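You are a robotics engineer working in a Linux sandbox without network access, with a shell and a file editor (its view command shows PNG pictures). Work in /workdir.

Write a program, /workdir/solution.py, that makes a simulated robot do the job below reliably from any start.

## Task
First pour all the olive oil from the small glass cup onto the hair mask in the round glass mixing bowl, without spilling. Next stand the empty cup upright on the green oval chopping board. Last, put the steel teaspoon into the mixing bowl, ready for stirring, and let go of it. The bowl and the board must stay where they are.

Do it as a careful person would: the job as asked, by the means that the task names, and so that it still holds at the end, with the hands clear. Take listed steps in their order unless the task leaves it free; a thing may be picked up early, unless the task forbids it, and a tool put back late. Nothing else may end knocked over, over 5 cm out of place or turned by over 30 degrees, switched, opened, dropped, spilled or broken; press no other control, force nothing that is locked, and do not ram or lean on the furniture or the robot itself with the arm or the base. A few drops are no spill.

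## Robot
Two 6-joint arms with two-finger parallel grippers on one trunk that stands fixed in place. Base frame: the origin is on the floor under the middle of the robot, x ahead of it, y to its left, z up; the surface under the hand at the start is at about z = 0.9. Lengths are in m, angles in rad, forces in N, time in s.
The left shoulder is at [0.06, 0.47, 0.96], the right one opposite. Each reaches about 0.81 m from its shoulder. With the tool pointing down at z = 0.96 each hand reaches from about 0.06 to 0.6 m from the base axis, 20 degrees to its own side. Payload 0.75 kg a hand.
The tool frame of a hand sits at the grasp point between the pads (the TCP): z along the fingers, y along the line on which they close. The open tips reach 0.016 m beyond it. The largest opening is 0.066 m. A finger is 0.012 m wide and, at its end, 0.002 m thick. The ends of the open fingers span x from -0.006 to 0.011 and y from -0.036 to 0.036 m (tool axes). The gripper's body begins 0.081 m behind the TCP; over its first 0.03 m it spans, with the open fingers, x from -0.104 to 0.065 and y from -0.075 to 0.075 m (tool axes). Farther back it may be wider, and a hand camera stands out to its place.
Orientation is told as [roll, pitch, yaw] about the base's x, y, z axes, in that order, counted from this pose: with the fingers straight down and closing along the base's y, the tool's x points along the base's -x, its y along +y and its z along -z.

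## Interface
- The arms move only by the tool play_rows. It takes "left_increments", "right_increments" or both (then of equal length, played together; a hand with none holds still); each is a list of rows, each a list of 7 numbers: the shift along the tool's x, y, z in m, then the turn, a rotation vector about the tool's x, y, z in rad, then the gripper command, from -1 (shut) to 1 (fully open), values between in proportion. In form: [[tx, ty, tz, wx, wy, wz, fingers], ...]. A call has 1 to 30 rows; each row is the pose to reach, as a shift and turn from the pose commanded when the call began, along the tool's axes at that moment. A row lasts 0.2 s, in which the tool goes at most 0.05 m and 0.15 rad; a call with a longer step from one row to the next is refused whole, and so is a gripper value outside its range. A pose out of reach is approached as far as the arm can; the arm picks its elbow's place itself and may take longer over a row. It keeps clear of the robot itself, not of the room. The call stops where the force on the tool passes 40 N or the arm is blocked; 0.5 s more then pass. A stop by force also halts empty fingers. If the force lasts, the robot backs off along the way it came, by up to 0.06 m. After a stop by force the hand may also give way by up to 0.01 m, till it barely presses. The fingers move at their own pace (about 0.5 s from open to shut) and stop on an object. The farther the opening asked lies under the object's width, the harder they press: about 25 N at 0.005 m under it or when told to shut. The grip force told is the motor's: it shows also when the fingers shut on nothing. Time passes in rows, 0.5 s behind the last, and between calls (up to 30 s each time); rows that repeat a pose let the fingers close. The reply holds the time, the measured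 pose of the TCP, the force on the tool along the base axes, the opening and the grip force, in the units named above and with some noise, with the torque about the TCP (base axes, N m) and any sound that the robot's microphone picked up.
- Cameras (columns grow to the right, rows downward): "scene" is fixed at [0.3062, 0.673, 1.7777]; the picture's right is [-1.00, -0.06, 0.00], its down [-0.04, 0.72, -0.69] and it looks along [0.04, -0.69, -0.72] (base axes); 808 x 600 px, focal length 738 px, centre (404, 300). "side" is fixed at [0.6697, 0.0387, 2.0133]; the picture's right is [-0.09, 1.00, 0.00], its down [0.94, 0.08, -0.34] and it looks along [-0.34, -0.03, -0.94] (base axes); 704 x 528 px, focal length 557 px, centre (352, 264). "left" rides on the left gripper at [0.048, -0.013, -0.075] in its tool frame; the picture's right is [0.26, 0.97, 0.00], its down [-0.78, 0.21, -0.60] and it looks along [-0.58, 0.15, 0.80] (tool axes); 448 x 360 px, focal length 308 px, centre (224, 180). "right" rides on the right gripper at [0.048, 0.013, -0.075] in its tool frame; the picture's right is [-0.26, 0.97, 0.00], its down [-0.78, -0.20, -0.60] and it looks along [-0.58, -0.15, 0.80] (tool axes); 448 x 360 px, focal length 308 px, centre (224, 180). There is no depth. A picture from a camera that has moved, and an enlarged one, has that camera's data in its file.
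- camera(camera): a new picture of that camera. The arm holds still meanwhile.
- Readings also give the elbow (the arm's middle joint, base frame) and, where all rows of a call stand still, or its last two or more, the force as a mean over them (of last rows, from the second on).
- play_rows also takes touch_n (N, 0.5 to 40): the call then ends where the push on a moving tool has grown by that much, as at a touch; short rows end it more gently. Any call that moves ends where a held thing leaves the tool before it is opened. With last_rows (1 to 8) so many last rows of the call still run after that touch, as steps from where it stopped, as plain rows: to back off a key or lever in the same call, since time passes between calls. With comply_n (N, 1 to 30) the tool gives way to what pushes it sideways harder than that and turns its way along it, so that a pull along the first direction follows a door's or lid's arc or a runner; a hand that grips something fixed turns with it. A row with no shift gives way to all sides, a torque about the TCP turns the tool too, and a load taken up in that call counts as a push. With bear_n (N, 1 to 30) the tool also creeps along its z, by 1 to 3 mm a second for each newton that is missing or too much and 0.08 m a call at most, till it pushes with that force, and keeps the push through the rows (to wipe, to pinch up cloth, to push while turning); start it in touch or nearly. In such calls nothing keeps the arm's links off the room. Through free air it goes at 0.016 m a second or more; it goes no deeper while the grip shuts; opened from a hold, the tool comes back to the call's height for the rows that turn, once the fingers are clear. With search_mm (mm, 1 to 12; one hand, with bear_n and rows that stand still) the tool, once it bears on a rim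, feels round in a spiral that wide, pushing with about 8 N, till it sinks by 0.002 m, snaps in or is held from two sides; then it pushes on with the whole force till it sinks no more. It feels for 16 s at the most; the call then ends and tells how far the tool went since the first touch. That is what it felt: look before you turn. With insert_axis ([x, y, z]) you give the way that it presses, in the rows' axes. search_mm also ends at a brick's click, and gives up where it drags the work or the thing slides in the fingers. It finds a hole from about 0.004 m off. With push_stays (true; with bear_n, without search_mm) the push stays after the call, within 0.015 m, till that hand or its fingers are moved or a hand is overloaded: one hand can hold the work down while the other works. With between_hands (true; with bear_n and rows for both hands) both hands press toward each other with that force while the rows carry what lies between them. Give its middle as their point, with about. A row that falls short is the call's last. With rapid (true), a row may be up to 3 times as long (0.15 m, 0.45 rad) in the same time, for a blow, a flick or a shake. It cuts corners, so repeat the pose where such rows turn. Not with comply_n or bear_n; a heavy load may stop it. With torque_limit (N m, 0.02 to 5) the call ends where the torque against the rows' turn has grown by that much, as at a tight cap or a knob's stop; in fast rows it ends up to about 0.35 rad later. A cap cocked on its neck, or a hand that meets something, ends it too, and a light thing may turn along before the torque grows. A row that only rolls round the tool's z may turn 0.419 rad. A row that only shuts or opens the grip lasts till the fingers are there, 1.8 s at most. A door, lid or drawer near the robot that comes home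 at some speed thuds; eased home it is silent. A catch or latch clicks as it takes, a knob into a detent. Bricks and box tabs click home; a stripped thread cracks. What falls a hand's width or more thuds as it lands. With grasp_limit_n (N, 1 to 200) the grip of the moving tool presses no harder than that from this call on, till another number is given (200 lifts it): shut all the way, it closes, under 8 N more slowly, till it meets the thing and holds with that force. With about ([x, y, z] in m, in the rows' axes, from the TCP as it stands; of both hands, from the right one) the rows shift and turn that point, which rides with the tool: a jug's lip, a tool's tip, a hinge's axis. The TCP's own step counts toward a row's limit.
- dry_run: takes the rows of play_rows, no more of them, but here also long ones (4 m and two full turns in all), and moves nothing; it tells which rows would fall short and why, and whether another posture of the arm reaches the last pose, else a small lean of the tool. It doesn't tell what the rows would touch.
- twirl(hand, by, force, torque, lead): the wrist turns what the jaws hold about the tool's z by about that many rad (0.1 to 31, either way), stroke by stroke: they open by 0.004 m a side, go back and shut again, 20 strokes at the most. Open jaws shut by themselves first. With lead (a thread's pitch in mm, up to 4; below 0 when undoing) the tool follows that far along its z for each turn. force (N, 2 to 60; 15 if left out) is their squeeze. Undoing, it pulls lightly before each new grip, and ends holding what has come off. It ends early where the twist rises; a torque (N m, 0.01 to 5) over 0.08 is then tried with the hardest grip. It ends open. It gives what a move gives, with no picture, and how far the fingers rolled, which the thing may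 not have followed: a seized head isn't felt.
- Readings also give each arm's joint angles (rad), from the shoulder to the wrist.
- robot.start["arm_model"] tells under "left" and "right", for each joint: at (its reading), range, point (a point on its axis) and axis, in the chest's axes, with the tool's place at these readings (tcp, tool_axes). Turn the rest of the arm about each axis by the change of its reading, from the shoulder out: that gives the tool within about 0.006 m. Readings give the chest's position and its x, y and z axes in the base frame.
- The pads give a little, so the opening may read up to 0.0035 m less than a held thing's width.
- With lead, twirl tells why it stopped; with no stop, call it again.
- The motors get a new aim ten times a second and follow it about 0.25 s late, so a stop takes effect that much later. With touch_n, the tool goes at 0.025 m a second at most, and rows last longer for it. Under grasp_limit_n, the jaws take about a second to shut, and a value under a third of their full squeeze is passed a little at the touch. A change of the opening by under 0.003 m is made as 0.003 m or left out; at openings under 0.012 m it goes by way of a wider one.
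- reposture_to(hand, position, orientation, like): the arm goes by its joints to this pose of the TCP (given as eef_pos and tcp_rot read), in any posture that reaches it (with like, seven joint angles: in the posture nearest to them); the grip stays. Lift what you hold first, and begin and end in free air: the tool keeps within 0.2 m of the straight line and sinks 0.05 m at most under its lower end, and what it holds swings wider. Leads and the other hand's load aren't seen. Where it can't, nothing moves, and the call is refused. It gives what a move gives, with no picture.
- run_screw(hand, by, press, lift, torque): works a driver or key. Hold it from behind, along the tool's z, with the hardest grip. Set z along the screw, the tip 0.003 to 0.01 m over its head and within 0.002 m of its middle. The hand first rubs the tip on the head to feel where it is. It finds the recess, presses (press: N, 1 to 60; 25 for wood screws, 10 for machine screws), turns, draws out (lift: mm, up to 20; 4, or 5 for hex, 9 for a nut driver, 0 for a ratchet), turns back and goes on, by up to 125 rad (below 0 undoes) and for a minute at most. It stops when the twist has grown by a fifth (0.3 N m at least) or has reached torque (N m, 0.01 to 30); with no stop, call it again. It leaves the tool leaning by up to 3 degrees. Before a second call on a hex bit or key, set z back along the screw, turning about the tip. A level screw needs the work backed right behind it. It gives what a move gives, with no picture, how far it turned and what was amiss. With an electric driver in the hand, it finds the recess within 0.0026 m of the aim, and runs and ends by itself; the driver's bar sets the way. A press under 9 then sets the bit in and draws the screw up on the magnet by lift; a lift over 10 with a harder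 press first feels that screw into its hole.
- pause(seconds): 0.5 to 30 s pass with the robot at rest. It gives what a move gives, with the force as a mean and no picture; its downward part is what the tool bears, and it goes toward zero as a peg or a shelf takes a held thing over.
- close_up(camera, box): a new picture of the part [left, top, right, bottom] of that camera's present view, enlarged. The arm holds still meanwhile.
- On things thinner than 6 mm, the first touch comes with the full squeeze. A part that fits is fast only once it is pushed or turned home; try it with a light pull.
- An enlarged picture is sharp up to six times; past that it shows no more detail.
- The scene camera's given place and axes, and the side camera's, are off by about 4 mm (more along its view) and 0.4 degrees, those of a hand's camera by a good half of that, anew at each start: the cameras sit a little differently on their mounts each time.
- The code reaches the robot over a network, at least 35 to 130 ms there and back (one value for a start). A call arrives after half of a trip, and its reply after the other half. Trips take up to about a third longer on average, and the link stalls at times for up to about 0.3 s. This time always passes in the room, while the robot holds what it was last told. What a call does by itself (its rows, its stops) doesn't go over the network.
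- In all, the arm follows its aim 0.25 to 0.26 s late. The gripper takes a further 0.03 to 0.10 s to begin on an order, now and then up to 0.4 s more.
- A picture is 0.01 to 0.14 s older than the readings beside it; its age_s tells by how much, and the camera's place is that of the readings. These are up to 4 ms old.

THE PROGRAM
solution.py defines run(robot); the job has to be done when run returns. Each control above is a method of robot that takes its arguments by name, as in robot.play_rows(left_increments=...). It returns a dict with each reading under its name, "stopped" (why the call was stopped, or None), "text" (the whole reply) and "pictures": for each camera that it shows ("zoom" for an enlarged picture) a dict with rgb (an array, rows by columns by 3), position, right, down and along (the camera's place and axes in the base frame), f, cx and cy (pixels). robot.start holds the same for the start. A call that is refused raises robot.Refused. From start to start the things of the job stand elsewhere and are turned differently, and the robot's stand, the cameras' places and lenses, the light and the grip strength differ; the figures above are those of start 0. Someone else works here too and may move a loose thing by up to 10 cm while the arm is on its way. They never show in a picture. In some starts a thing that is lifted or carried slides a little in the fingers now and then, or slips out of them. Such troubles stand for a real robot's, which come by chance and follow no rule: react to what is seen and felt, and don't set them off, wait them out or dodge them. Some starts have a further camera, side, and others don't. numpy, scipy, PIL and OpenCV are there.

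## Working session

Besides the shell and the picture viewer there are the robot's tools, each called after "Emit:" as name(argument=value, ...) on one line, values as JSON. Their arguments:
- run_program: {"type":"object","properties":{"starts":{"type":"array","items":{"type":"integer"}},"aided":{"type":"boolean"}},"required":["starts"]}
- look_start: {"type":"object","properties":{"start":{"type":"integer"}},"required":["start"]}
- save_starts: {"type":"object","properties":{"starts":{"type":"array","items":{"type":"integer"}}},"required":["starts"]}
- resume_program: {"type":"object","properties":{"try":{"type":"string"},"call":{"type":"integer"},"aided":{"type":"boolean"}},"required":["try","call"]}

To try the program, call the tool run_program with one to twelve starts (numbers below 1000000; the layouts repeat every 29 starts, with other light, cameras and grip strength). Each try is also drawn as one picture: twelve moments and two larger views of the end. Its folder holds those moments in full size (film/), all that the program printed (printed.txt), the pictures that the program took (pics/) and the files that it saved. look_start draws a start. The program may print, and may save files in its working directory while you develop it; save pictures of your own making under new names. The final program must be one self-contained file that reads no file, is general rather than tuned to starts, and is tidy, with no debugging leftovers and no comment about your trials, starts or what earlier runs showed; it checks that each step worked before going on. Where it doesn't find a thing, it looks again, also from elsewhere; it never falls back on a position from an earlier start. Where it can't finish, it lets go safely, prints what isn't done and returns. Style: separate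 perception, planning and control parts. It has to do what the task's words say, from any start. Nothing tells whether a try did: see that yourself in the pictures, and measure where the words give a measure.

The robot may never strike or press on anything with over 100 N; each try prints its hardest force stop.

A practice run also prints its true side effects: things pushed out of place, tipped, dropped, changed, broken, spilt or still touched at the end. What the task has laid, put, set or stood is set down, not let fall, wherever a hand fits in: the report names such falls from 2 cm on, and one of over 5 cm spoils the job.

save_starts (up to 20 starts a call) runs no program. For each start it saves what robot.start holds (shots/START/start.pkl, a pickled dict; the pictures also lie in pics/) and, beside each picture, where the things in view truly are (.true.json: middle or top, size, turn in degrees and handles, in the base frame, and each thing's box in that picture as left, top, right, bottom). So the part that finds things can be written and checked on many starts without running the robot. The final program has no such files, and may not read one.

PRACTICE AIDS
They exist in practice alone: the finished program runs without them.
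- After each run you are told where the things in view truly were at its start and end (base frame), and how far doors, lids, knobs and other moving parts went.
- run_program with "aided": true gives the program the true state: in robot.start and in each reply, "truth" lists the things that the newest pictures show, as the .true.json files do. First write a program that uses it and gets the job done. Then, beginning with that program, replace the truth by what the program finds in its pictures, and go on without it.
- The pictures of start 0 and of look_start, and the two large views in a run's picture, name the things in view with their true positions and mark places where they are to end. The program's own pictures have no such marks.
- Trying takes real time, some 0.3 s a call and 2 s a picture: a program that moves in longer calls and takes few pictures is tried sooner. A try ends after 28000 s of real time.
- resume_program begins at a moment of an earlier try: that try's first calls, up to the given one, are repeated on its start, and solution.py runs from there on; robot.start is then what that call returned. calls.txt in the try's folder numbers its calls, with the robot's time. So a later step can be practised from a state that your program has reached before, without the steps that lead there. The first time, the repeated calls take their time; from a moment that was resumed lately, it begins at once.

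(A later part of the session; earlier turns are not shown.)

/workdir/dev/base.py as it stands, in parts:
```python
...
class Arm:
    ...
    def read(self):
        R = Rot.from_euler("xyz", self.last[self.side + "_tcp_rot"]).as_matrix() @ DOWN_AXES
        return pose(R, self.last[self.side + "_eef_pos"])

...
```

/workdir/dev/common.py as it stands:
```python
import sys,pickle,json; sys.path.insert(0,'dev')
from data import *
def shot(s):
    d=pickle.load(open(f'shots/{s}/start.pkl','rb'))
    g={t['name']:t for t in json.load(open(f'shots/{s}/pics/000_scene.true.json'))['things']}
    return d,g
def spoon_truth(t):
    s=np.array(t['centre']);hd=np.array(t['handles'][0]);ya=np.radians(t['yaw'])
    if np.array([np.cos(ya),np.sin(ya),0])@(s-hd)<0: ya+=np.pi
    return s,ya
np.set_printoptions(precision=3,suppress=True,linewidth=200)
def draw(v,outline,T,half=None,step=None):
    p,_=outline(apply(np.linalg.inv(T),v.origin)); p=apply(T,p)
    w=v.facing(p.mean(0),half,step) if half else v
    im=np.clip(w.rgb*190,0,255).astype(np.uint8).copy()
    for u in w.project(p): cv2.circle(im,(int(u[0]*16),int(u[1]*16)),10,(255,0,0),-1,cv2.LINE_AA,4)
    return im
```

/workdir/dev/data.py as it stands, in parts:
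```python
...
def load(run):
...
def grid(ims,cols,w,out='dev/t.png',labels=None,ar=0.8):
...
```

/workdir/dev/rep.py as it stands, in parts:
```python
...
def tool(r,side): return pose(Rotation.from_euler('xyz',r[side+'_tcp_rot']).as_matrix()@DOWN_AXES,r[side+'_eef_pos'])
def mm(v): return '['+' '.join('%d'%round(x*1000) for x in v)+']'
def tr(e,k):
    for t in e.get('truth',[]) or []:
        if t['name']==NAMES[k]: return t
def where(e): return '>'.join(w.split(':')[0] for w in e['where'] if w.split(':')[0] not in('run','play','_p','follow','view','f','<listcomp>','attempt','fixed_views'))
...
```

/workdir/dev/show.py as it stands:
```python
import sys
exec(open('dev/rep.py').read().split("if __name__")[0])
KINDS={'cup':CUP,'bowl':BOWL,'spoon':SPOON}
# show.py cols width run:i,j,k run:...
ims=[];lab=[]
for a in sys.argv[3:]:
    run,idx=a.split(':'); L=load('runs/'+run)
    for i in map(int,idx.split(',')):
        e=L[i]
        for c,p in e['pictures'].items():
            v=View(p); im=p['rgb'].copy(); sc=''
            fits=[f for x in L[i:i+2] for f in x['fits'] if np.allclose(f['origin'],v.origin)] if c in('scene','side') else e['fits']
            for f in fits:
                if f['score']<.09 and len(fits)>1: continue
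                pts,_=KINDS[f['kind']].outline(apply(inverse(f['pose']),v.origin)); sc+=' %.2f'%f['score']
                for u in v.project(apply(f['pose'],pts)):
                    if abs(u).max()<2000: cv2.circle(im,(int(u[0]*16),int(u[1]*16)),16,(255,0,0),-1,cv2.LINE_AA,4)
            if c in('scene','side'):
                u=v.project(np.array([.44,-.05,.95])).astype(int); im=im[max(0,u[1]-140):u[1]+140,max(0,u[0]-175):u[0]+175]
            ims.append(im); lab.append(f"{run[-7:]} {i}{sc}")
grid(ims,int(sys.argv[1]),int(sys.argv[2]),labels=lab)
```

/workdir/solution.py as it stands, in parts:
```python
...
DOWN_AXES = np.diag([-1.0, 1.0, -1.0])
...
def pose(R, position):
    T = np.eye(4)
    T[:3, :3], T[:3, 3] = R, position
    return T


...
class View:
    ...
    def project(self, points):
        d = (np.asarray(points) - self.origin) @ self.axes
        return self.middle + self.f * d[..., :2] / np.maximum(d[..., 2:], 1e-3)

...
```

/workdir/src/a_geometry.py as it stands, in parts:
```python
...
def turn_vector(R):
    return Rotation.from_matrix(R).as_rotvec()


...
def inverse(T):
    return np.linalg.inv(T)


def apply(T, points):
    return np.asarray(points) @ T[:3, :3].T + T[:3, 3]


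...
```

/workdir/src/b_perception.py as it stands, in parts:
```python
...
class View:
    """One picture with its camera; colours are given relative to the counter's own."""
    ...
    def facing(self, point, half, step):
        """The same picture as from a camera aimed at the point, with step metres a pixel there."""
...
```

```bash
cd /workdir; python3 dev/rep.py 010_start22 62 152 | grep -v touch_down | cut -c1-190;  python3 dev/rep.py 010_start21 66 80 | cut -c1-190
```

```text
62 put_spoon>sight>look_at right {bowl 0.19 0.86 [448 4 977] d[-4 -5 7] r[2 2 3]}
63 on>take_spoon>sight>look_at>travel  t106 [350 -248 1034] lag[-1 -3 7] w66.1 Fz4 | [431 -189 907] tilt 0 z[900 914]
64 put_spoon>take_spoon>sight>look_at right {spoon 0.23 1.00 [428 -181 903] d[2 1 3] r[4 2 1]} {spoon 0.18 1.00 [579 -100 888] d[12 -1 -12] r[-3  7 11]}
65 put_spoon>take_spoon>travel  t110 [420 -218 1028] lag[2 -1 1] w66.1 Fz-6 | [431 -189 907] tilt 0 z[900 914]
66 put_spoon>take_spoon>recheck right {spoon 0.20 0.95 [428 -179 899] d[0 2 -4] r[4 1 1]}
67 put_spoon>take_spoon  t113 [433 -162 985] lag[1 4 1] w31.9 Fz-2 | [431 -189 907] tilt 0 z[900 914]
68 put_spoon>take_spoon>reach  t114 [434 -154 951] lag[-2 1 0] w31.9 Fz3 | [431 -189 907] tilt 0 z[900 914]
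69 put_spoon>take_spoon>reach  t115 [432 -156 948] lag[-2 -1 2] w31.9 Fz2 | [431 -189 907] tilt 0 z[900 914]
70 put_spoon>take_spoon>recheck right {spoon 0.19 0.56 [429 -178 895] d[0 1 -4] r[-1  0 -1]}
71 put_spoon>take_spoon>reach  t117 [431 -157 939] lag[-1 0 -2] w31.9 Fz5 | [431 -189 907] tilt 0 z[900 914]
72 put_spoon>take_spoon>reach  t118 [432 -157 933] lag[-1 1 -1] w31.9 Fz4 | [431 -189 907] tilt 0 z[900 914]
77 put_spoon>take_spoon>recheck right {spoon 0.19 0.57 [431 -179 892] d[2 0 -3] r[0 0 0]}
78 put_spoon>take_spoon>reach  t124 [431 -157 918] lag[2 0 -2] w32.5 Fz3 | [431 -189 907] tilt 0 z[900 914]
79 put_spoon>take_spoon>reach  t125 [432 -157 918] lag[4 -1 -2] w32.5 Fz4 | [431 -189 907] tilt 0 z[900 914]
80 put_spoon>take_spoon>recheck right {spoon 0.20 0.58 [431 -178 891] d[0 1 -1] r[0 0 0]}
81 put_spoon>take_spoon>reach  t126 [434 -157 918] lag[4 -1 -2] w32.5 Fz2 | [431 -189 907] tilt 0 z[900 914]
82 put_spoon>take_spoon>recheck right {spoon 0.18 0.59 [431 -177 891] d[0 0 0] r[0 0 0]}
83 put_spoon>take_spoon>grasp  t128 [436 -158 918] lag[3 0 -2] w6.7 Fz2 | [434 -190 907] tilt 1 z[900 915]
84 put_spoon>take_spoon>rise>reach  t131 [439 -158 971] lag[0 0 0] w0.0 Fz-0 STOP | [438 -184 907] tilt 0 z[900 914] the spoon slipped out of the fingers
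85 step_back>release  t133 [439 -158 971] lag[0 0 0] w31.9 Fz0 | [438 -184 907] tilt 0 z[900 914]
86 step_back>rise>reach  t136 [438 -159 1054] lag[1 1 -4] w31.9 Fz-8 | [438 -184 907] tilt 0 z[900 914]
87 put_spoon>survey scene
88 put_spoon>survey side {bowl 0.17 0.66 [445 -16 972] d[8 13 2] r[0 0 3]} {bowl 0.14 0.89 [452 -5 973] d[-1 0 3] r[ 0  0 -2]} {spoon 0.22 1.00 [431 -191 900] d[2 5 0] r[ 0  0 -1]} {spoon 0.
89 put_spoon>sight>look_at>travel  t143 [383 -90 1107] lag[-3 0 10] w66.1 Fz10 | [438 -184 907] tilt 0 z[900 914]
90 put_spoon>sight>look_at right {bowl 0.21 0.86 [449 3 976] d[-1 -5 6] r[ 3  2 -2]}
91 on>take_spoon>sight>look_at>travel  t145 [352 -250 1040] lag[-1 -1 1] w66.1 Fz5 | [438 -184 907] tilt 0 z[900 914]
92 put_spoon>take_spoon>sight>look_at right {spoon 0.23 1.00 [436 -176 903] d[1 0 3] r[4 3 2]} {spoon 0.11 0.81 [404 -269 907] d[-7 -6 7] r[ 3  2 -2]} {spoon 0.19 1.00 [584 -95 885] d[15 0 -
93 put_spoon>take_spoon>travel  t149 [428 -214 1034] lag[2 0 -5] w66.1 Fz-7 | [438 -184 907] tilt 0 z[900 914]
94 put_spoon>take_spoon>recheck right {spoon 0.21 0.93 [435 -174 901] d[-1 2 -2] r[5 2 1]}
95 put_spoon>take_spoon  t152 [441 -155 987] lag[0 3 -5] w31.9 Fz-5 | [438 -184 907] tilt 0 z[900 914]
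96 put_spoon>take_spoon>reach  t153 [440 -150 956] lag[-2 1 -8] w31.9 Fz7 | [438 -184 907] tilt 0 z[900 914]
97 put_spoon>take_spoon>reach  t154 [437 -153 946] lag[-1 1 -1] w31.9 Fz3 | [438 -184 907] tilt 0 z[900 914]
98 put_spoon>take_spoon>reach  t155 [436 -153 945] lag[1 2 6] w31.9 Fz-1 | [438 -184 907] tilt 0 z[900 914]
99 put_spoon>take_spoon>reach  t156 [438 -150 952] lag[1 0 6] w31.9 Fz-5 | [438 -184 907] tilt 0 z[900 914]
100 put_spoon>take_spoon>recheck right {spoon 0.17 0.54 [435 -177 899] d[0 -3 -3] r[ 0  0 -1]}
101 put_spoon>take_spoon>reach  t158 [439 -153 939] lag[1 -1 5] w31.9 Fz2 | [438 -184 907] tilt 0 z[900 914]
111 put_spoon>take_spoon>recheck right {spoon 0.20 0.56 [437 -178 896] d[2 -1 -3] r[0 0 0]}
112 put_spoon>take_spoon>grasp  t170 [441 -153 918] lag[-1 -2 -6] w6.4 Fz8 | [440 -185 907] tilt 6 z[899 916]
113 put_spoon>take_spoon>rise>reach  t172 [439 -155 976] lag[1 1 16] w6.4 Fz-8 | [439 -187 953] tilt 15 z[927 978]
114 put_spoon>take_spoon>rise>reach  t174 [442 -154 999] lag[0 1 15] w6.4 Fz-8 | [442 -184 974] tilt 17 z[947 1002]
115 put_spoon>travel  t177 [462 15 1088] lag[0 4 -3] w6.2 Fz-6 | [464 17 1047] tilt 69 z[979 1116]
116 put_spoon>bowl_shift scene
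117 put_spoon>bowl_shift side {bowl 0.17 1.00 [446 -15 972] d[1 1 0] r[ 0  0 -1]} {bowl 0.17 1.00 [446 -13 971] d[0 2 1] r[0 0 2]} {bowl 0.17 1.00 [447 -12 970] d[1 1 -1] r[0 0 0]} {bowl 0.1
118 put_spoon>reach  t182 [473 35 1032] lag[-1 1 -9] w6.2 Fz5 | [475 39 991] tilt 70 z[922 1060]
119 put_spoon>reach  t183 [472 34 1023] lag[0 0 -7] w6.2 Fz1 | [472 38 982] tilt 69 z[913 1051]
120 put_spoon>reach  t186 [478 41 990] lag[0 0 0] w0.0 Fz-0 STOP | [480 47 954] tilt 46 z[898 1009] the spoon slipped out of the fingers
121 step_back>release  t187 [478 41 990] lag[0 0 0] w31.9 Fz2 | [480 47 954] tilt 46 z[898 1009]
122 step_back>rise>reach  t190 [478 40 1067] lag[0 1 3] w31.9 Fz-8 | [480 47 954] tilt 46 z[898 1009]
123 put_spoon>survey scene
124 put_spoon>survey side {bowl 0.16 1.00 [446 -13 970] d[1 4 0] r[0 0 2]} {bowl 0.15 0.65 [455 -5 972] d[-6 0 2] r[0 0 1]} {spoon 0.16 1.00 [491 116 899] d[1 -2 -1] r[0 0 5]} {spoon 0.12 0.
125 put_spoon>sight>look_at>travel  t197 [376 -94 1111] lag[-2 -4 6] w66.1 Fz7 | [480 47 954] tilt 46 z[898 1009]
126 put_spoon>sight>look_at right {bowl 0.19 0.88 [449 5 976] d[-3 -3 6] r[ 2  2 -3]}
127 on>take_spoon>sight>look_at>travel  t199 [415 -39 1048] lag[0 3 -7] w66.1 Fz-7 | [480 47 954] tilt 46 z[898 1009]
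128 put_spoon>take_spoon>sight>look_at right {spoon 0.15 1.00 [602 199 907] d[10 10 7] r[-2 -1 -3]} {spoon 0.12 1.00 [542 133 915] d[13 21 15] r[-2  0  6]} {spoon 0.15 1.00 [501 77 902] d[15
129 poon>take_spoon>sight>spots>travel  t204 [303 -472 1157] lag[-3 2 3] w66.1 Fz8 | [480 47 954] tilt 46 z[898 1009]
130 poon>take_spoon>sight>spots>survey scene
131 poon>take_spoon>sight>spots>survey side {spoon 0.16 0.93 [398 205 899] d[-3 -1 -1] r[ 0  0 11]} {spoon 0.19 1.00 [491 117 900] d[1 -1 0] r[0 0 4]} {spoon 0.16 1.00 [490 197 899] d[18 -2 
132 on>take_spoon>sight>look_at>travel  t212 [421 16 1031] lag[0 5 -6] w66.1 Fz-6 | [480 47 954] tilt 46 z[898 1009]
133 put_spoon>take_spoon>sight>look_at right {spoon 0.13 1.00 [646 207 900] d[6 1 0] r[ 0  0 -4]} {spoon 0.12 1.00 [546 112 906] d[8 15 6] r[-2  3  6]} {spoon 0.12 1.00 [585 146 888] d[-6 -6
134 on>take_spoon>sight>look_at>travel  t217 [304 -262 1041] lag[0 -2 0] w66.1 Fz4 | [480 47 954] tilt 46 z[898 1009]
135 put_spoon>take_spoon>sight>look_at right {spoon 0.20 0.31 [408 -48 891] d[-22 6 -9] r[2 0 2]} {spoon 0.11 1.00 [508 -18 891] d[-7 34 -9] r[-3  4  3]}
136 on>take_spoon>sight>look_at>travel  t219 [431 -252 1045] lag[3 2 -4] w66.1 Fz-6 | [480 47 954] tilt 46 z[898 1009]
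137 put_spoon>take_spoon>sight>look_at right {spoon 0.19 0.95 [563 -312 885] d[7 -13 -15] r[  4  11 -15]} {spoon 0.17 1.00 [583 -133 882] d[12 3 -18] r[ 3 10 -9]}
138 on>take_spoon>sight>look_at>travel  t222 [320 -129 1042] lag[-1 0 -1] w66.1 Fz0 | [480 47 954] tilt 46 z[898 1009]
139 put_spoon>take_spoon>sight>look_at right {spoon 0.10 0.89 [369 -51 900] d[2 -6 0] r[-1  2 -4]} {spoon 0.14 1.00 [524 91 903] d[11 14 3] r[ 2  0 -2]} {spoon 0.11 0.71 [429 -35 890] d[-17 
140 on>take_spoon>sight>look_at>travel  t225 [444 -117 1048] lag[3 0 -7] w66.1 Fz-8 | [480 47 954] tilt 46 z[898 1009]
141 put_spoon>take_spoon>sight>look_at right {spoon 0.12 0.88 [646 -45 887] d[-7 6 -13] r[ 0  1 -4]} {spoon 0.10 1.00 [567 -45 889] d[2 2 -11] r[1 2 3]} {spoon 0.09 0.46 [598 -193 911] d[11 
142 on>take_spoon>sight>look_at>travel  t229 [286 -384 1042] lag[0 -1 0] w66.1 Fz6 | [480 47 954] tilt 46 z[898 1009]
143 put_spoon>take_spoon>sight>look_at right {spoon 0.12 0.75 [391 -443 893] d[2 0 -7] r[0 0 0]} {spoon 0.21 0.40 [460 -450 893] d[-1 -7 -7] r[2 5 1]} {spoon 0.14 0.62 [329 -442 891] d[12 0 
144 on>take_spoon>sight>look_at>travel  t232 [420 -374 1042] lag[4 -1 -1] w66.1 Fz-4 | [480 47 954] tilt 46 z[898 1009]
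145 put_spoon>take_spoon>sight>look_at right {spoon 0.14 0.78 [480 -447 883] d[11 -4 -17] r[1 0 4]} {spoon 0.20 1.00 [592 -311 875] d[0 -4 -25] r[ 2  9 -4]} {spoon 0.16 0.67 [541 -475 907] d
146 on>take_spoon>sight>look_at>travel  t237 [331 11 1048] lag[0 2 -7] w66.1 Fz-8 | [480 47 954] tilt 46 z[898 1009]
147 put_spoon>take_spoon>sight>look_at right {spoon 0.19 0.81 [408 249 892] d[-7 11 -8] r[-1 -2  8]} {spoon 0.11 1.00 [442 105 883] d[2 8 -17] r[-3  5  3]} {spoon 0.10 0.85 [405 15 896] d[7 
148 on>take_spoon>sight>look_at>travel  t241 [293 145 985] lag[-1 1 -9] w66.1 Fz4 | [480 47 954] tilt 46 z[898 1009]
149 put_spoon>take_spoon>sight>look_at right {spoon 0.18 0.81 [325 264 899] d[-18 14 -1] r[-1 -5  2]} {spoon 0.12 1.00 [465 204 893] d[-9 2 -7] r[ 0  4 -9]} {spoon 0.25 1.00 [319 318 913] d[
150 step_back>rise>reach  t244 [289 139 1036] lag[-2 -2 20] w66.1 Fz-8 | [480 47 954] tilt 46 z[898 1009]
151 step_back>rise>reach  t246 [288 138 1066] lag[0 -3 19] w66.1 Fz-6 | [480 47 954] tilt 46 z[898 1009]
152 put_spoon>survey scene
66 on>take_spoon>sight>look_at>travel  t107 [296 -230 1035] lag[1 -3 6] w66.1 Fz4 | [360 -163 907] tilt 0 z[900 914]
67 put_spoon>take_spoon>sight>look_at right {spoon 0.22 0.88 [353 -153 903] d[3 4 3] r[-2 -2 -4]} {spoon 0.14 0.64 [278 -101 899] d[-3 12 -1] r[-1  2 -2]} {spoon 0.15 1.00 [464 -35 888] d[18
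68 put_spoon>take_spoon>travel  t112 [324 -130 1027] lag[-1 1 2] w66.1 Fz-6 | [360 -163 907] tilt 0 z[900 914]
69 put_spoon>take_spoon>recheck right {spoon 0.20 0.92 [353 -153 900] d[0 0 -2] r[1 1 3]}
70 put_spoon>take_spoon  t114 [369 -165 991] lag[1 0 -3] w31.9 Fz6 | [360 -163 907] tilt 0 z[900 914]
71 put_spoon>take_spoon>reach  t116 [371 -166 952] lag[1 0 -3] w31.9 Fz7 | [298 -212 907] tilt 0 z[900 914]
72 put_spoon>take_spoon>recheck right {spoon 0.03 0.55 [349 -153 902] d[-4 0 2] r[0 0 1]} the spoon is not where it was expected
73 step_back>rise>reach  t119 [373 -165 1011] lag[-1 0 18] w31.9 Fz-8 | [298 -211 907] tilt 5 z[899 915]
74 step_back>rise>reach  t120 [373 -165 1031] lag[-2 -1 18] w31.9 Fz-8 | [298 -211 907] tilt 5 z[899 915]
75 put_spoon>survey scene
76 put_spoon>survey side {bowl 0.15 1.00 [398 14 973] d[1 -1 3] r[0 0 0]} {spoon 0.21 0.97 [306 -211 901] d[-7 4 1] r[0 0 3]} {spoon 0.10 1.00 [526 -539 900] d[1 -5 0] r[ 0  0 -3]}
77 put_spoon>sight>look_at>travel  t129 [337 -75 1100] lag[-3 -3 17] w66.1 Fz-7 | [298 -211 907] tilt 5 z[899 915]
78 put_spoon>sight>look_at right {bowl 0.22 0.88 [389 17 978] d[-2 -5 8] r[0 1 2]}
79 on>take_spoon>sight>look_at>travel  t132 [237 -282 1038] lag[1 -2 3] w66.1 Fz5 | [298 -211 907] tilt 5 z[899 915]
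80 put_spoon>take_spoon>sight>look_at right {spoon 0.21 0.95 [291 -199 900] d[-11 8 0] r[-2 -1  2]} {spoon 0.14 0.35 [216 -219 900] d[-14 3 0] r[ 1 -1  4]} {spoon 0.14 0.30 [257 -138 900] d[
```

```bash
cd /workdir; python3 dev/show.py 3 448 010_start19:67,70,100 010_start22:126,147,149
```

```text
(no output)
```

View /workdir/dev/t.png

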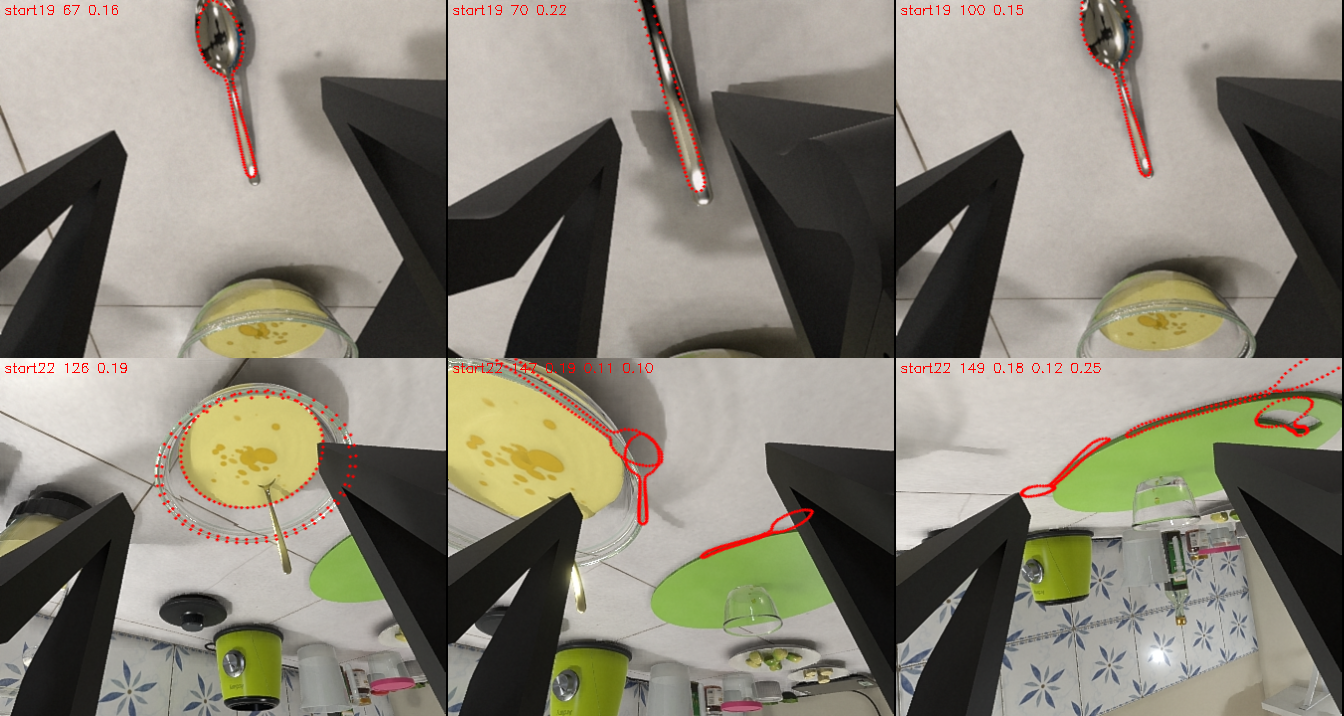

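```bash
cd /workdir; cat dev/t_acc.py; cat > dev/t_rel.py <<'E'
import sys,glob,os
exec(open('dev/rep.py').read().split("if __name__")[0])
for pat in sys.argv[1:]:
  for d in sorted(glob.glob('runs/'+pat)):
    L=pickle.load(open(d+'/log.pkl','rb'))
    bowl=None
    for i,e in enumerate(L):
        b=tr(e,'bowl'); bowl=b or bowl
        w=where(e)
        if w.endswith('put_spoon>release'):
            p=[x for x in L[:i] if 'side' in x][-1]; s=tr(p,'spoon'); q=[tr(x,'spoon') for x in L[i:] if tr(x,'spoon')][-1]
            f=[x['fits'][0] for x in L[:i] if x['fits'] and where(x).endswith('put_spoon>sight>look_at') ][-1]
            c=np.array(bowl['centre'])
            rr=lambda s: np.linalg.norm((np.array(s['centre'])-c)[:2])*1000
            h=[x for x in L[i:] if x['fits'] and 'check_spoon' in where(x)]
            print(d[5:],i,'bowl est',mm(apply(f['pose'],[0,0,.0355])-c),np.degrees(f['pose'][:2,2]).round(1),'before: r %.0f z %.0f tilt %d'%(rr(s),s['centre'][2]*1000,s['tilt']),'after: r %.0f z %.0f tilt %d'%(rr(q),q['centre'][2]*1000,q['tilt']), ['%.2f %.2f'%(g['score'],g['seen']) for x in h for g in x['fits']][:3])
E
python3 dev/t_rel.py '009*' '010*'
```

```text
import sys,glob
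pats=sys.argv[1:]
exec(open('dev/rep.py').read().split("if __name__")[0])
for run in sorted(r for p in pats for r in glob.glob('runs/'+p)):
    L=pickle.load(open(run+'/log.pkl','rb')); b=np.array(tr(L[0],'bowl')['centre']); b[2]=.971; out=run[5:]
    # pour: true lip relative to the bowl at about 64 and 84 degrees
    for i,e in enumerate(L):
        if e.get('side')=='left' and e['hold'] and 55<tr(e,'cup')['tilt']<90 and 'pour' in where(e):
            C=tool(e,'left')@e['hold'][1]; d=np.array(tr(e,'cup')['centre'])-apply(C,[0,0,.0255]); lip=apply(C,CUP_LIP)+d-b
            out+=f" lip{mm(lip)}"
    fits=[(i,f) for i,e in enumerate(L) for f in e['fits'] if f['kind']=='bowl' and e['kw'].get('camera')=='right' and f['score']>.11]
    E=[e for e in L if e.get('side')=='right' and e['hold'] and tr(e,'spoon') and tr(e,'spoon')['tilt']>38 and e['right_eef_pos'][2]<1.02 and e['right_grip_width']<.01]
    if fits and E:
        e=E[-1]; S=tool(e,'right')@e['hold'][1]; d=np.array(tr(e,'spoon')['centre'])-apply(S,[0,0,.007]); A=turn(-bearing(-S[:3,0])*UP)
        out+=' | spoon err'+mm(A@d)+f" tilt {tr(E[0],'spoon')['tilt']}>{tr(e,'spoon')['tilt']}"+''.join(f" fit{i} {f['score']:.2f}{mm(A@(apply(f['pose'],[0,0,.071])+d-b))}" for i,f in fits)
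        t=[tr(e,'spoon') for e in L if tr(e,'spoon')][-1]; out+=f" end r{np.linalg.norm(np.array(t['centre'])[:2]-b[:2])*1000:.0f} tilt {t['tilt']}"
    print(out)
009_start6 121 bowl est [-3 -7 2] [-0.3  1.8] before: r 30 z 955 tilt 46 after: r 35 z 946 tilt 37 ['0.35 1.00']
009_start8 89 bowl est [6 7 5] [-2.   0.3] before: r 50 z 955 tilt 47 after: r 51 z 951 tilt 42 ['0.38 1.00']
010_start11 90 bowl est [-3 8 1] [-1.3  0.4] before: r 45 z 957 tilt 45 after: r 47 z 949 tilt 40 ['0.35 1.00']
010_start13 88 bowl est [-9 1 1] [ 1.8 -0.6] before: r 38 z 955 tilt 48 after: r 40 z 947 tilt 38 ['0.37 1.00']
010_start14 101 bowl est [-5 10 3] [ 0.3 -1.5] before: r 43 z 963 tilt 46 after: r 44 z 949 tilt 40 ['0.34 1.00']
010_start16 87 bowl est [1 -7 -4] [0.  1.7] before: r 39 z 953 tilt 45 after: r 41 z 948 tilt 39 ['0.35 1.00']
010_start17 97 bowl est [4 0 3] [-3.1  1.5] before: r 45 z 960 tilt 48 after: r 48 z 950 tilt 42 ['0.39 1.00']
010_start18 87 bowl est [-8 -3 -1] [0.7 0.7] before: r 37 z 961 tilt 50 after: r 40 z 947 tilt 38 ['0.40 1.00']
010_start19 120 bowl est [-5 4 8] [-0.2 -0.8] before: r 38 z 956 tilt 50 after: r 41 z 948 tilt 39 ['0.30 1.00']
010_start20 89 bowl est [2 -1 1] [-2.2  0.3] before: r 42 z 962 tilt 44 after: r 45 z 949 tilt 40 ['0.37 1.00']
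010_start21 101 bowl est [-10 8 8] [ 0.9 -0.4] before: r 43 z 959 tilt 44 after: r 44 z 948 tilt 39 ['0.35 1.00']
```

```bash
cd /workdir; cat > dev/t_cc.py <<'E'
import sys,glob,os
exec(open('dev/rep.py').read().split("if __name__")[0])
for pat in sys.argv[1:]:
  for d in sorted(glob.glob('runs/'+pat)):
    L=pickle.load(open(d+'/log.pkl','rb')); o=d[5:]
    for i,e in enumerate(L):
        if 'check_cup' in where(e) and e['fits']:
            p=[x for x in L[:i] if 'side' in x][-1]; s=tr(p,'cup'); f=e['fits'][0]; T=tool(p,'left')
            D=inverse(f['guess'])@f['pose']
            o+=f" | {i} {f['score']:.2f} {f['seen']:.2f} r{np.degrees(turn_vector(D[:3,:3])).round().astype(int)} w{p['left_grip_width']*1000:.1f} tilt {s and s['tilt']}/{np.degrees(np.arccos(f['guess'][2,2])):.0f} {' '.join(e['notes'])}"
        if where(e).endswith('stand_cup>release'):
            p=L[i-1]; o+=f" rel z{mm(tr(p,'cup')['foot_top_z']) if tr(p,'cup') else ''}"
    print(o)
E
python3 dev/t_cc.py '009*' '010*'
```

```text
009_start0 | 18 0.32 0.34 r[ 0 -3 -1] w6.5 tilt 2/2  | 23 0.26 0.38 r[ 0  1 -1] w6.5 tilt 24/25  | 38 0.33 0.33 r[  1 -12   2] w3.7 tilt 9/0 oil 0.00 rel z[902 965]
009_start5 | 18 0.31 0.32 r[ 1 -6 -2] w6.4 tilt 2/6  | 24 0.23 0.45 r[ 4 -2  1] w6.4 tilt 32/25  | 39 0.30 0.35 r[  0 -10   0] w5.8 tilt 7/1 oil 0.00 rel z[904 958]
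009_start6 | 21 0.33 0.32 r[ 2  0 -1] w5.4 tilt 1/3  | 26 0.28 0.33 r[ 2  0 -1] w5.1 tilt 29/25  | 41 0.32 0.32 r[3 0 0] w5.1 tilt 4/0 oil 0.00 rel z[905 956]
009_start8 | 17 0.27 0.33 r[ 4 -6  0] w6.1 tilt 4/2  | 22 0.27 0.30 r[-2 -5  1] w6.1 tilt 29/26  | 37 0.30 0.27 r[  3 -11  -2] w5.1 tilt 11/0 oil 0.01 rel z[899 970]
009_start9 | 20 0.31 0.44 r[ 2 -3  0] w6.6 tilt 2/5  | 25 0.25 0.46 r[ 1 -1 -1] w6.5 tilt 27/25  | 40 0.25 0.44 r[-3  0  1] w6.3 tilt 2/0 oil 0.00 rel z[904 957]
010_start11 | 18 0.31 0.29 r[4 1 0] w4.0 tilt 1/0  | 23 0.31 0.26 r[0 0 0] w4.0 tilt 25/25  | 38 0.34 0.26 r[ 0 -2  0] w4.0 tilt 1/1 oil 0.00 rel z[904 957]
010_start13 | 19 0.28 0.30 r[-1 -3  0] w3.6 tilt 3/2  | 24 0.30 0.28 r[ 1  0 -2] w3.4 tilt 30/25  | 39 0.31 0.25 r[  4 -10   0] w2.4 tilt 11/0 oil 0.01 rel z[901 966]
010_start14 | 18 0.27 0.36 r[ 1 -2  0] w4.8 tilt 5/2  | 23 0.28 0.38 r[ 2 -1  1] w4.8 tilt 32/25  | 38 0.29 0.39 r[ 4 -3  3] w4.8 tilt 7/1 oil 0.01 rel z[905 956]
010_start16 | 16 0.28 0.36 r[ 2 -2  1] w4.8 tilt 0/2  | 21 0.31 0.32 r[ 2 -1  1] w4.6 tilt 27/25  | 36 0.30 0.34 r[ 2 -2  1] w4.6 tilt 3/1 oil 0.00 rel z[905 956]
010_start17 | 21 0.29 0.35 r[ 1 -6  5] w4.6 tilt 3/1  | 26 0.28 0.31 r[ 0 -7  1] w3.8 tilt 24/26  | 42 0.32 0.30 r[ 1 -8 -2] w3.1 tilt 3/0 oil 0.01 rel z[903 960]
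010_start18 | 19 0.27 0.46 r[ 4  3 -1] w6.2 tilt 3/4  | 25 0.26 0.34 r[-1 -5 -1] w5.5 tilt 24/25  | 42 0.30 0.32 r[-1 -9  0] w4.3 tilt 7/0 oil 0.00 rel z[902 964]
010_start19 | 20 0.27 0.31 r[ 1 -2 -2] w3.2 tilt 9/2  | 25 0.30 0.35 r[ 0 -9  4] w2.9 tilt 25/25  | 42 0.29 0.27 r[-1 -8  1] w2.6 tilt 10/0 oil 0.01 rel z[900 968]
010_start20 | 17 0.29 0.33 r[ 2 -1  4] w4.8 tilt 2/2  | 22 0.31 0.32 r[-1 -2  3] w4.8 tilt 24/25  | 37 0.29 0.29 r[ 1 -2  1] w3.4 tilt 1/0 oil 0.00 rel z[904 958]
010_start21 | 20 0.29 0.38 r[1 1 1] w3.4 tilt 1/3  | 25 0.28 0.33 r[-1 -4  3] w3.1 tilt 27/26  | 40 0.32 0.29 r[ 1 -9  0] w2.5 tilt 7/0 oil 0.01 rel z[903 961]
010_start22 | 20 0.29 0.32 r[ 1 -1  0] w4.5 tilt 0/1  | 25 0.28 0.30 r[1 1 0] w4.5 tilt 26/26  | 40 0.32 0.25 r[ 1 -8  0] w2.8 tilt 9/0 oil 0.00 rel z[900 967]
```

View /workdir/runs/010_start17/film.png

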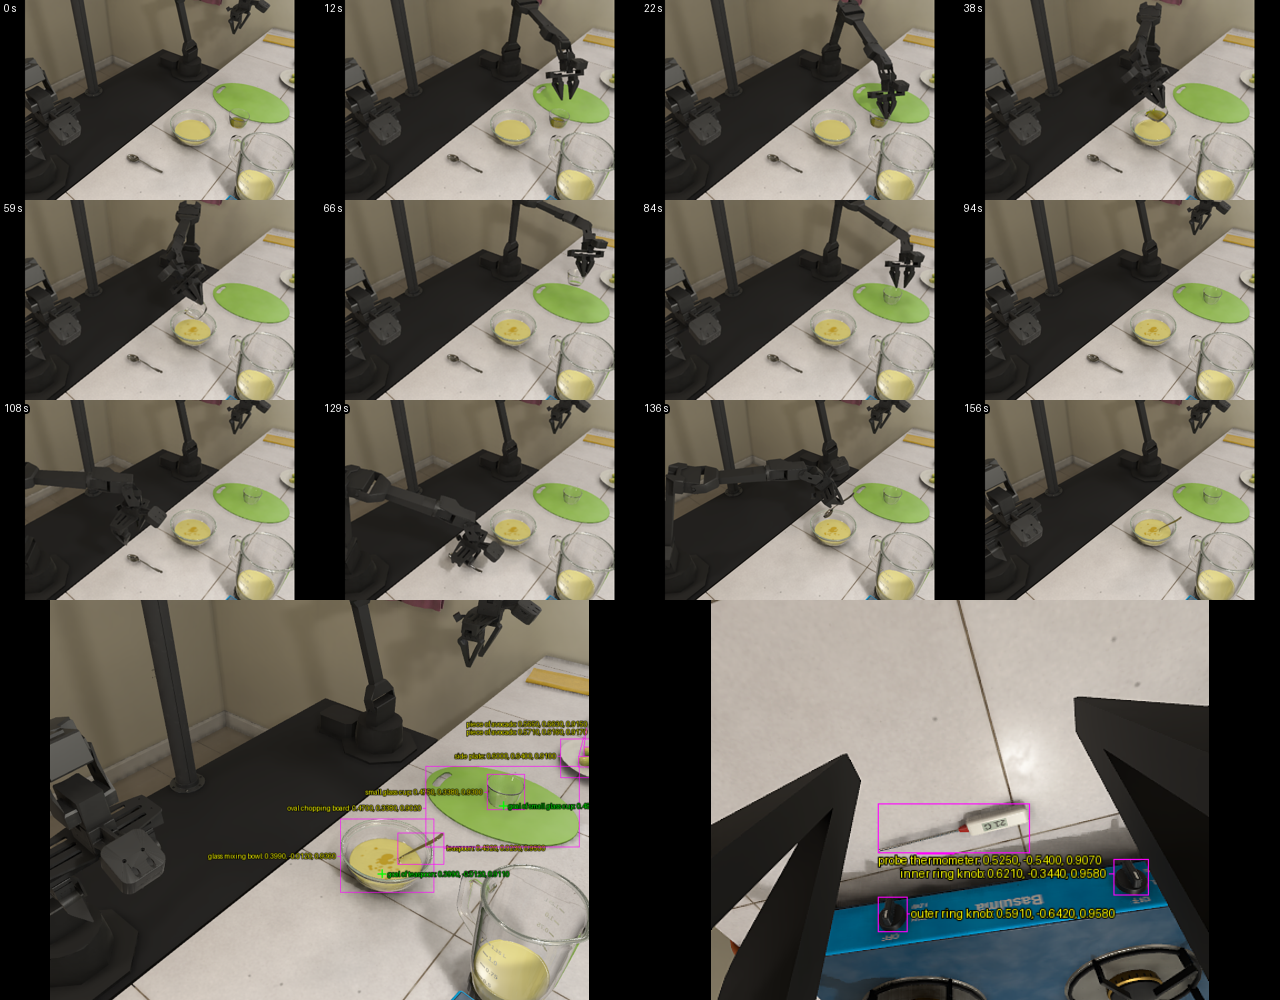

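```bash
cd /workdir; cat > dev/t_left.py <<'E'
import sys,glob,os
exec(open('dev/rep.py').read().split("if __name__")[0])
ims=[];lab=[]
for pat in sys.argv[1:]:
  for d in sorted(glob.glob('runs/'+pat)):
    L=load(d)
    for i,e in enumerate(L):
        if where(e).endswith('stand_cup>sight>look_at') and e['pictures']:
            v=View(e['pictures']['left'],np.float32(1)); f=max(e['fits'],key=lambda f:f['score']*min(f['seen']/.7,1))
            ims.append(v.facing(apply(f['pose'],[0,0,.028]),.05,.0003).rgb.astype(np.uint8)); lab.append(d[-7:]+' %.2f'%f['score']); break
grid(ims[:12],4,330,labels=lab[:12])
E
python3 dev/t_left.py '010*' '009_start[05]'; python3 -c "
import pickle
L=pickle.load(open('runs/010_start17/log.pkl','rb'))
for t in L[0]['truth'][:2]+L[45]['truth'][:2]: print(t)"
```

```text
{'name': 'small glass cup', 'centre': [0.498, 0.165, 0.925], 'size': [0.079, 0.077, 0.051], 'yaw': -93.0, 'tilt': 0, 'foot_top_z': [0.9, 0.951]}
{'name': 'glass mixing bowl', 'centre': [0.399, -0.012, 0.936], 'size': [0.168, 0.166, 0.071], 'yaw': -121.0, 'tilt': 0, 'foot_top_z': [0.9, 0.971]}
{'name': 'small glass cup', 'centre': [0.472, 0.34, 0.95], 'size': [0.079, 0.077, 0.051], 'yaw': -95.0, 'tilt': 3, 'foot_top_z': [0.922, 0.978]}
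{'name': 'glass mixing bowl', 'centre': [0.399, -0.012, 0.936], 'size': [0.168, 0.166, 0.071], 'yaw': -121.0, 'tilt': 0, 'foot_top_z': [0.9, 0.971]}
```

View /workdir/dev/t.png

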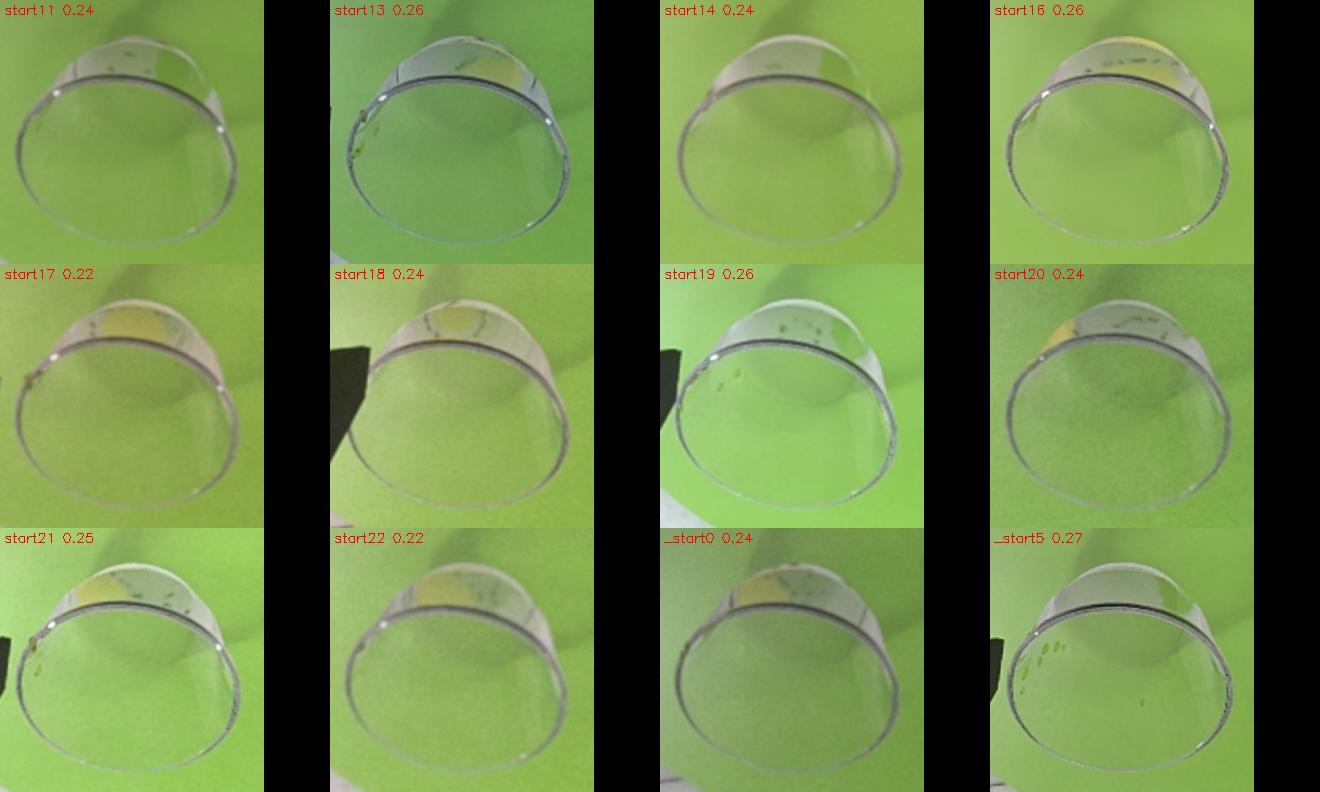

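```bash
cd /workdir; python3 dev/rep.py 009_start5 24 36 | cut -c1-150; sed -n 28,36p runs/009_start5/calls.txt | cut -c1-100
cat src/[a-e]_*.py > solution.py; cat >> solution.py <<'E'
import pickle
def run(robot):
    L=pickle.load(open('/workdir/runs/009_start5/log.pkl','rb')) if False else None
    R = Rotation.from_euler("xyz", robot.start["left_tcp_rot"]).as_matrix() @ DOWN_AXES
    T = pose(R, robot.start["left_eef_pos"])
    def shot():
        robot.camera(camera="left")
        p = robot.camera(camera="scene")["pictures"]["scene"]
        u = View(p).project(T[:3,3]+[0,0,-0.05])
        robot.close_up(camera="scene", box=[int(u[0]-65),int(u[1]-50),int(u[0]+65),int(u[1]+50)])
    shot()
    for s in (3,3,6,12):
        robot.pause(seconds=s); shot()
E
```

```text
24 pour_oil>tip_cup>check_cup left {cup 0.23 0.45 [457 -61 1047] d[3 -2 -2] r[ 0 -4  0]}
25 pour_oil>tip_cup  t34 [476 -41 1062] lag[-1 1 7] w6.4 Fz6 | [458 -56 1028] tilt 47 z[982 1075]
26 pour_oil>tip_cup  t36 [464 -49 1074] lag[-1 0 2] w6.4 Fz5 | [452 -61 1041] tilt 62 z[993 1089]
27 pour_oil>tip_cup  t38 [450 -61 1064] lag[-2 1 3] w6.1 Fz6 | [444 -68 1033] tilt 77 z[989 1078]
28 pour_oil>tip_cup  t40 [434 -71 1064] lag[0 1 3] w6.1 Fz5 | [433 -75 1037] tilt 92 z[997 1078]
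29 pour_oil>tip_cup  t42 [420 -81 1068] lag[-1 1 9] w6.1 Fz1 | [424 -82 1047] tilt 107 z[1002 1093]
30 pour_oil>tip_cup  t44 [404 -91 1102] lag[-2 0 9] w6.1 Fz0 | [411 -88 1088] tilt 121 z[1041 1136]
31 pour_oil>tip_cup 
32 pour_oil>tip_cup>rise>reach  t52 [405 -95 1115] lag[-2 3 21] w6.1 Fz-5 | [411 -91 1102] tilt 122 z[1055 1149]
33 pour_oil>tip_cup>rise>reach  t53 [405 -95 1115] lag[-2 7 33] w6.1 Fz-7 | [411 -91 1102] tilt 122 z[1055 1149]
34 pour_oil>tip_cup  t57 [457 -52 1075] lag[-1 6 36] w6.1 Fz-8 | [447 -62 1043] tilt 66 z[996 1090]
35 pour_oil>survey scene
36 pour_oil>survey side
28 40.4 s play_rows
29 42.4 s play_rows
30 44.3 s play_rows
31 50.9 s pause
32 52.3 s play_rows
33 53.3 s play_rows
34 57.1 s play_rows
35 57.1 s camera
36 57.2 s camera
```

Emit:
resume_program(try="009_start5", call=30)

```text
start 5: the program ran to its end; ended at 72 s after 19 calls; force stops 0; side effects: oil cup tipped; oil cup is still touched; picture: runs/011_start5/film.png
truly, at the start (base frame, m): small glass cup middle [0.43, 0.095, 0.925], turned 104.0 degrees; glass mixing bowl middle [0.446, -0.093, 0.936], turned 86.0 degrees; green chopping board top [0.485, 0.29, 0.905], turned 0.0 degrees; teaspoon middle [0.393, -0.262, 0.907], turned -144.0 degrees; probe thermometer middle [0.525, -0.59, 0.907], turned -90.0 degrees; oval chopping board middle [0.47, 0.288, 0.902], turned 0.0 degrees; piece of avocado middle [0.571, 0.566, 0.917], turned -150.0 degrees; inner ring knob middle [0.621, -0.394, 0.958], turned to 0.0 degrees (shut 0.0, open 150.0); piece of avocado middle [0.565, 0.613, 0.915], turned -70.0 degrees; side plate middle [0.6, 0.59, 0.91], turned -90.0 degrees; piece of avocado middle [0.605, 0.595, 0.917], turned -15.0 degrees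; piece of avocado middle [0.622, 0.555, 0.917], turned 60.0 degrees; outer ring knob middle [0.591, -0.692, 0.958], turned to 0.0 degrees (shut 0.0, open 150.0); piece of avocado middle [0.614, 0.633, 0.919], turned 140.0 degrees; piece of avocado middle [0.646, 0.585, 0.917], turned -80.0 degrees
truly, at the end (base frame, m): small glass cup middle [0.41, -0.09, 1.086], turned 121.0 degrees; glass mixing bowl middle [0.446, -0.093, 0.936], turned 86.0 degrees; green chopping board top [0.485, 0.29, 0.905], turned 0.0 degrees; teaspoon middle [0.393, -0.262, 0.907], turned -144.0 degrees; blender jug middle [0.661, -0.167, 1.011], turned -15.0 degrees; probe thermometer middle [0.525, -0.59, 0.907], turned -90.0 degrees; inner ring knob middle [0.621, -0.394, 0.958], turned to 0.0 degrees (shut 0.0, open 150.0); outer ring knob middle [0.591, -0.692, 0.958], turned to 0.0 degrees (shut 0.0, open 150.0)
truly, parts that move: inner ring knob turns from 0 (shut) to 150 (open) degrees: 0 at the start, 0 to 0 on the way, 0 at the end; outer ring knob turns from 0 (shut) to 150 (open) degrees: 0 at the start, 0 to 0 on the way, 0 at the end
```

```bash
cd /workdir; ls runs/011_start5/pics | grep png | tail -16 | tr '\n' ' '; python3 - <<'E'
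import glob,cv2,numpy as np
z=sorted(glob.glob('runs/011_start5/pics/*zoom*.png')); l=sorted(glob.glob('runs/011_start5/pics/*left.png'))[-5:]
r=lambda f:cv2.resize(cv2.imread(f),(330,260))
cv2.imwrite('dev/t.png',np.vstack([np.hstack([r(f) for f in z[:1]+z[2:]]),np.hstack([r(f) for f in l[:1]+l[2:]])]))
E
```

```text
038_left.png 039_scene.png 040_zoom.png 042_left.png 043_scene.png 044_zoom.png 046_left.png 047_scene.png 048_zoom.png 051_left.png 052_scene.png 053_zoom.png 056_left.png 057_scene.png 058_zoom.png 
```

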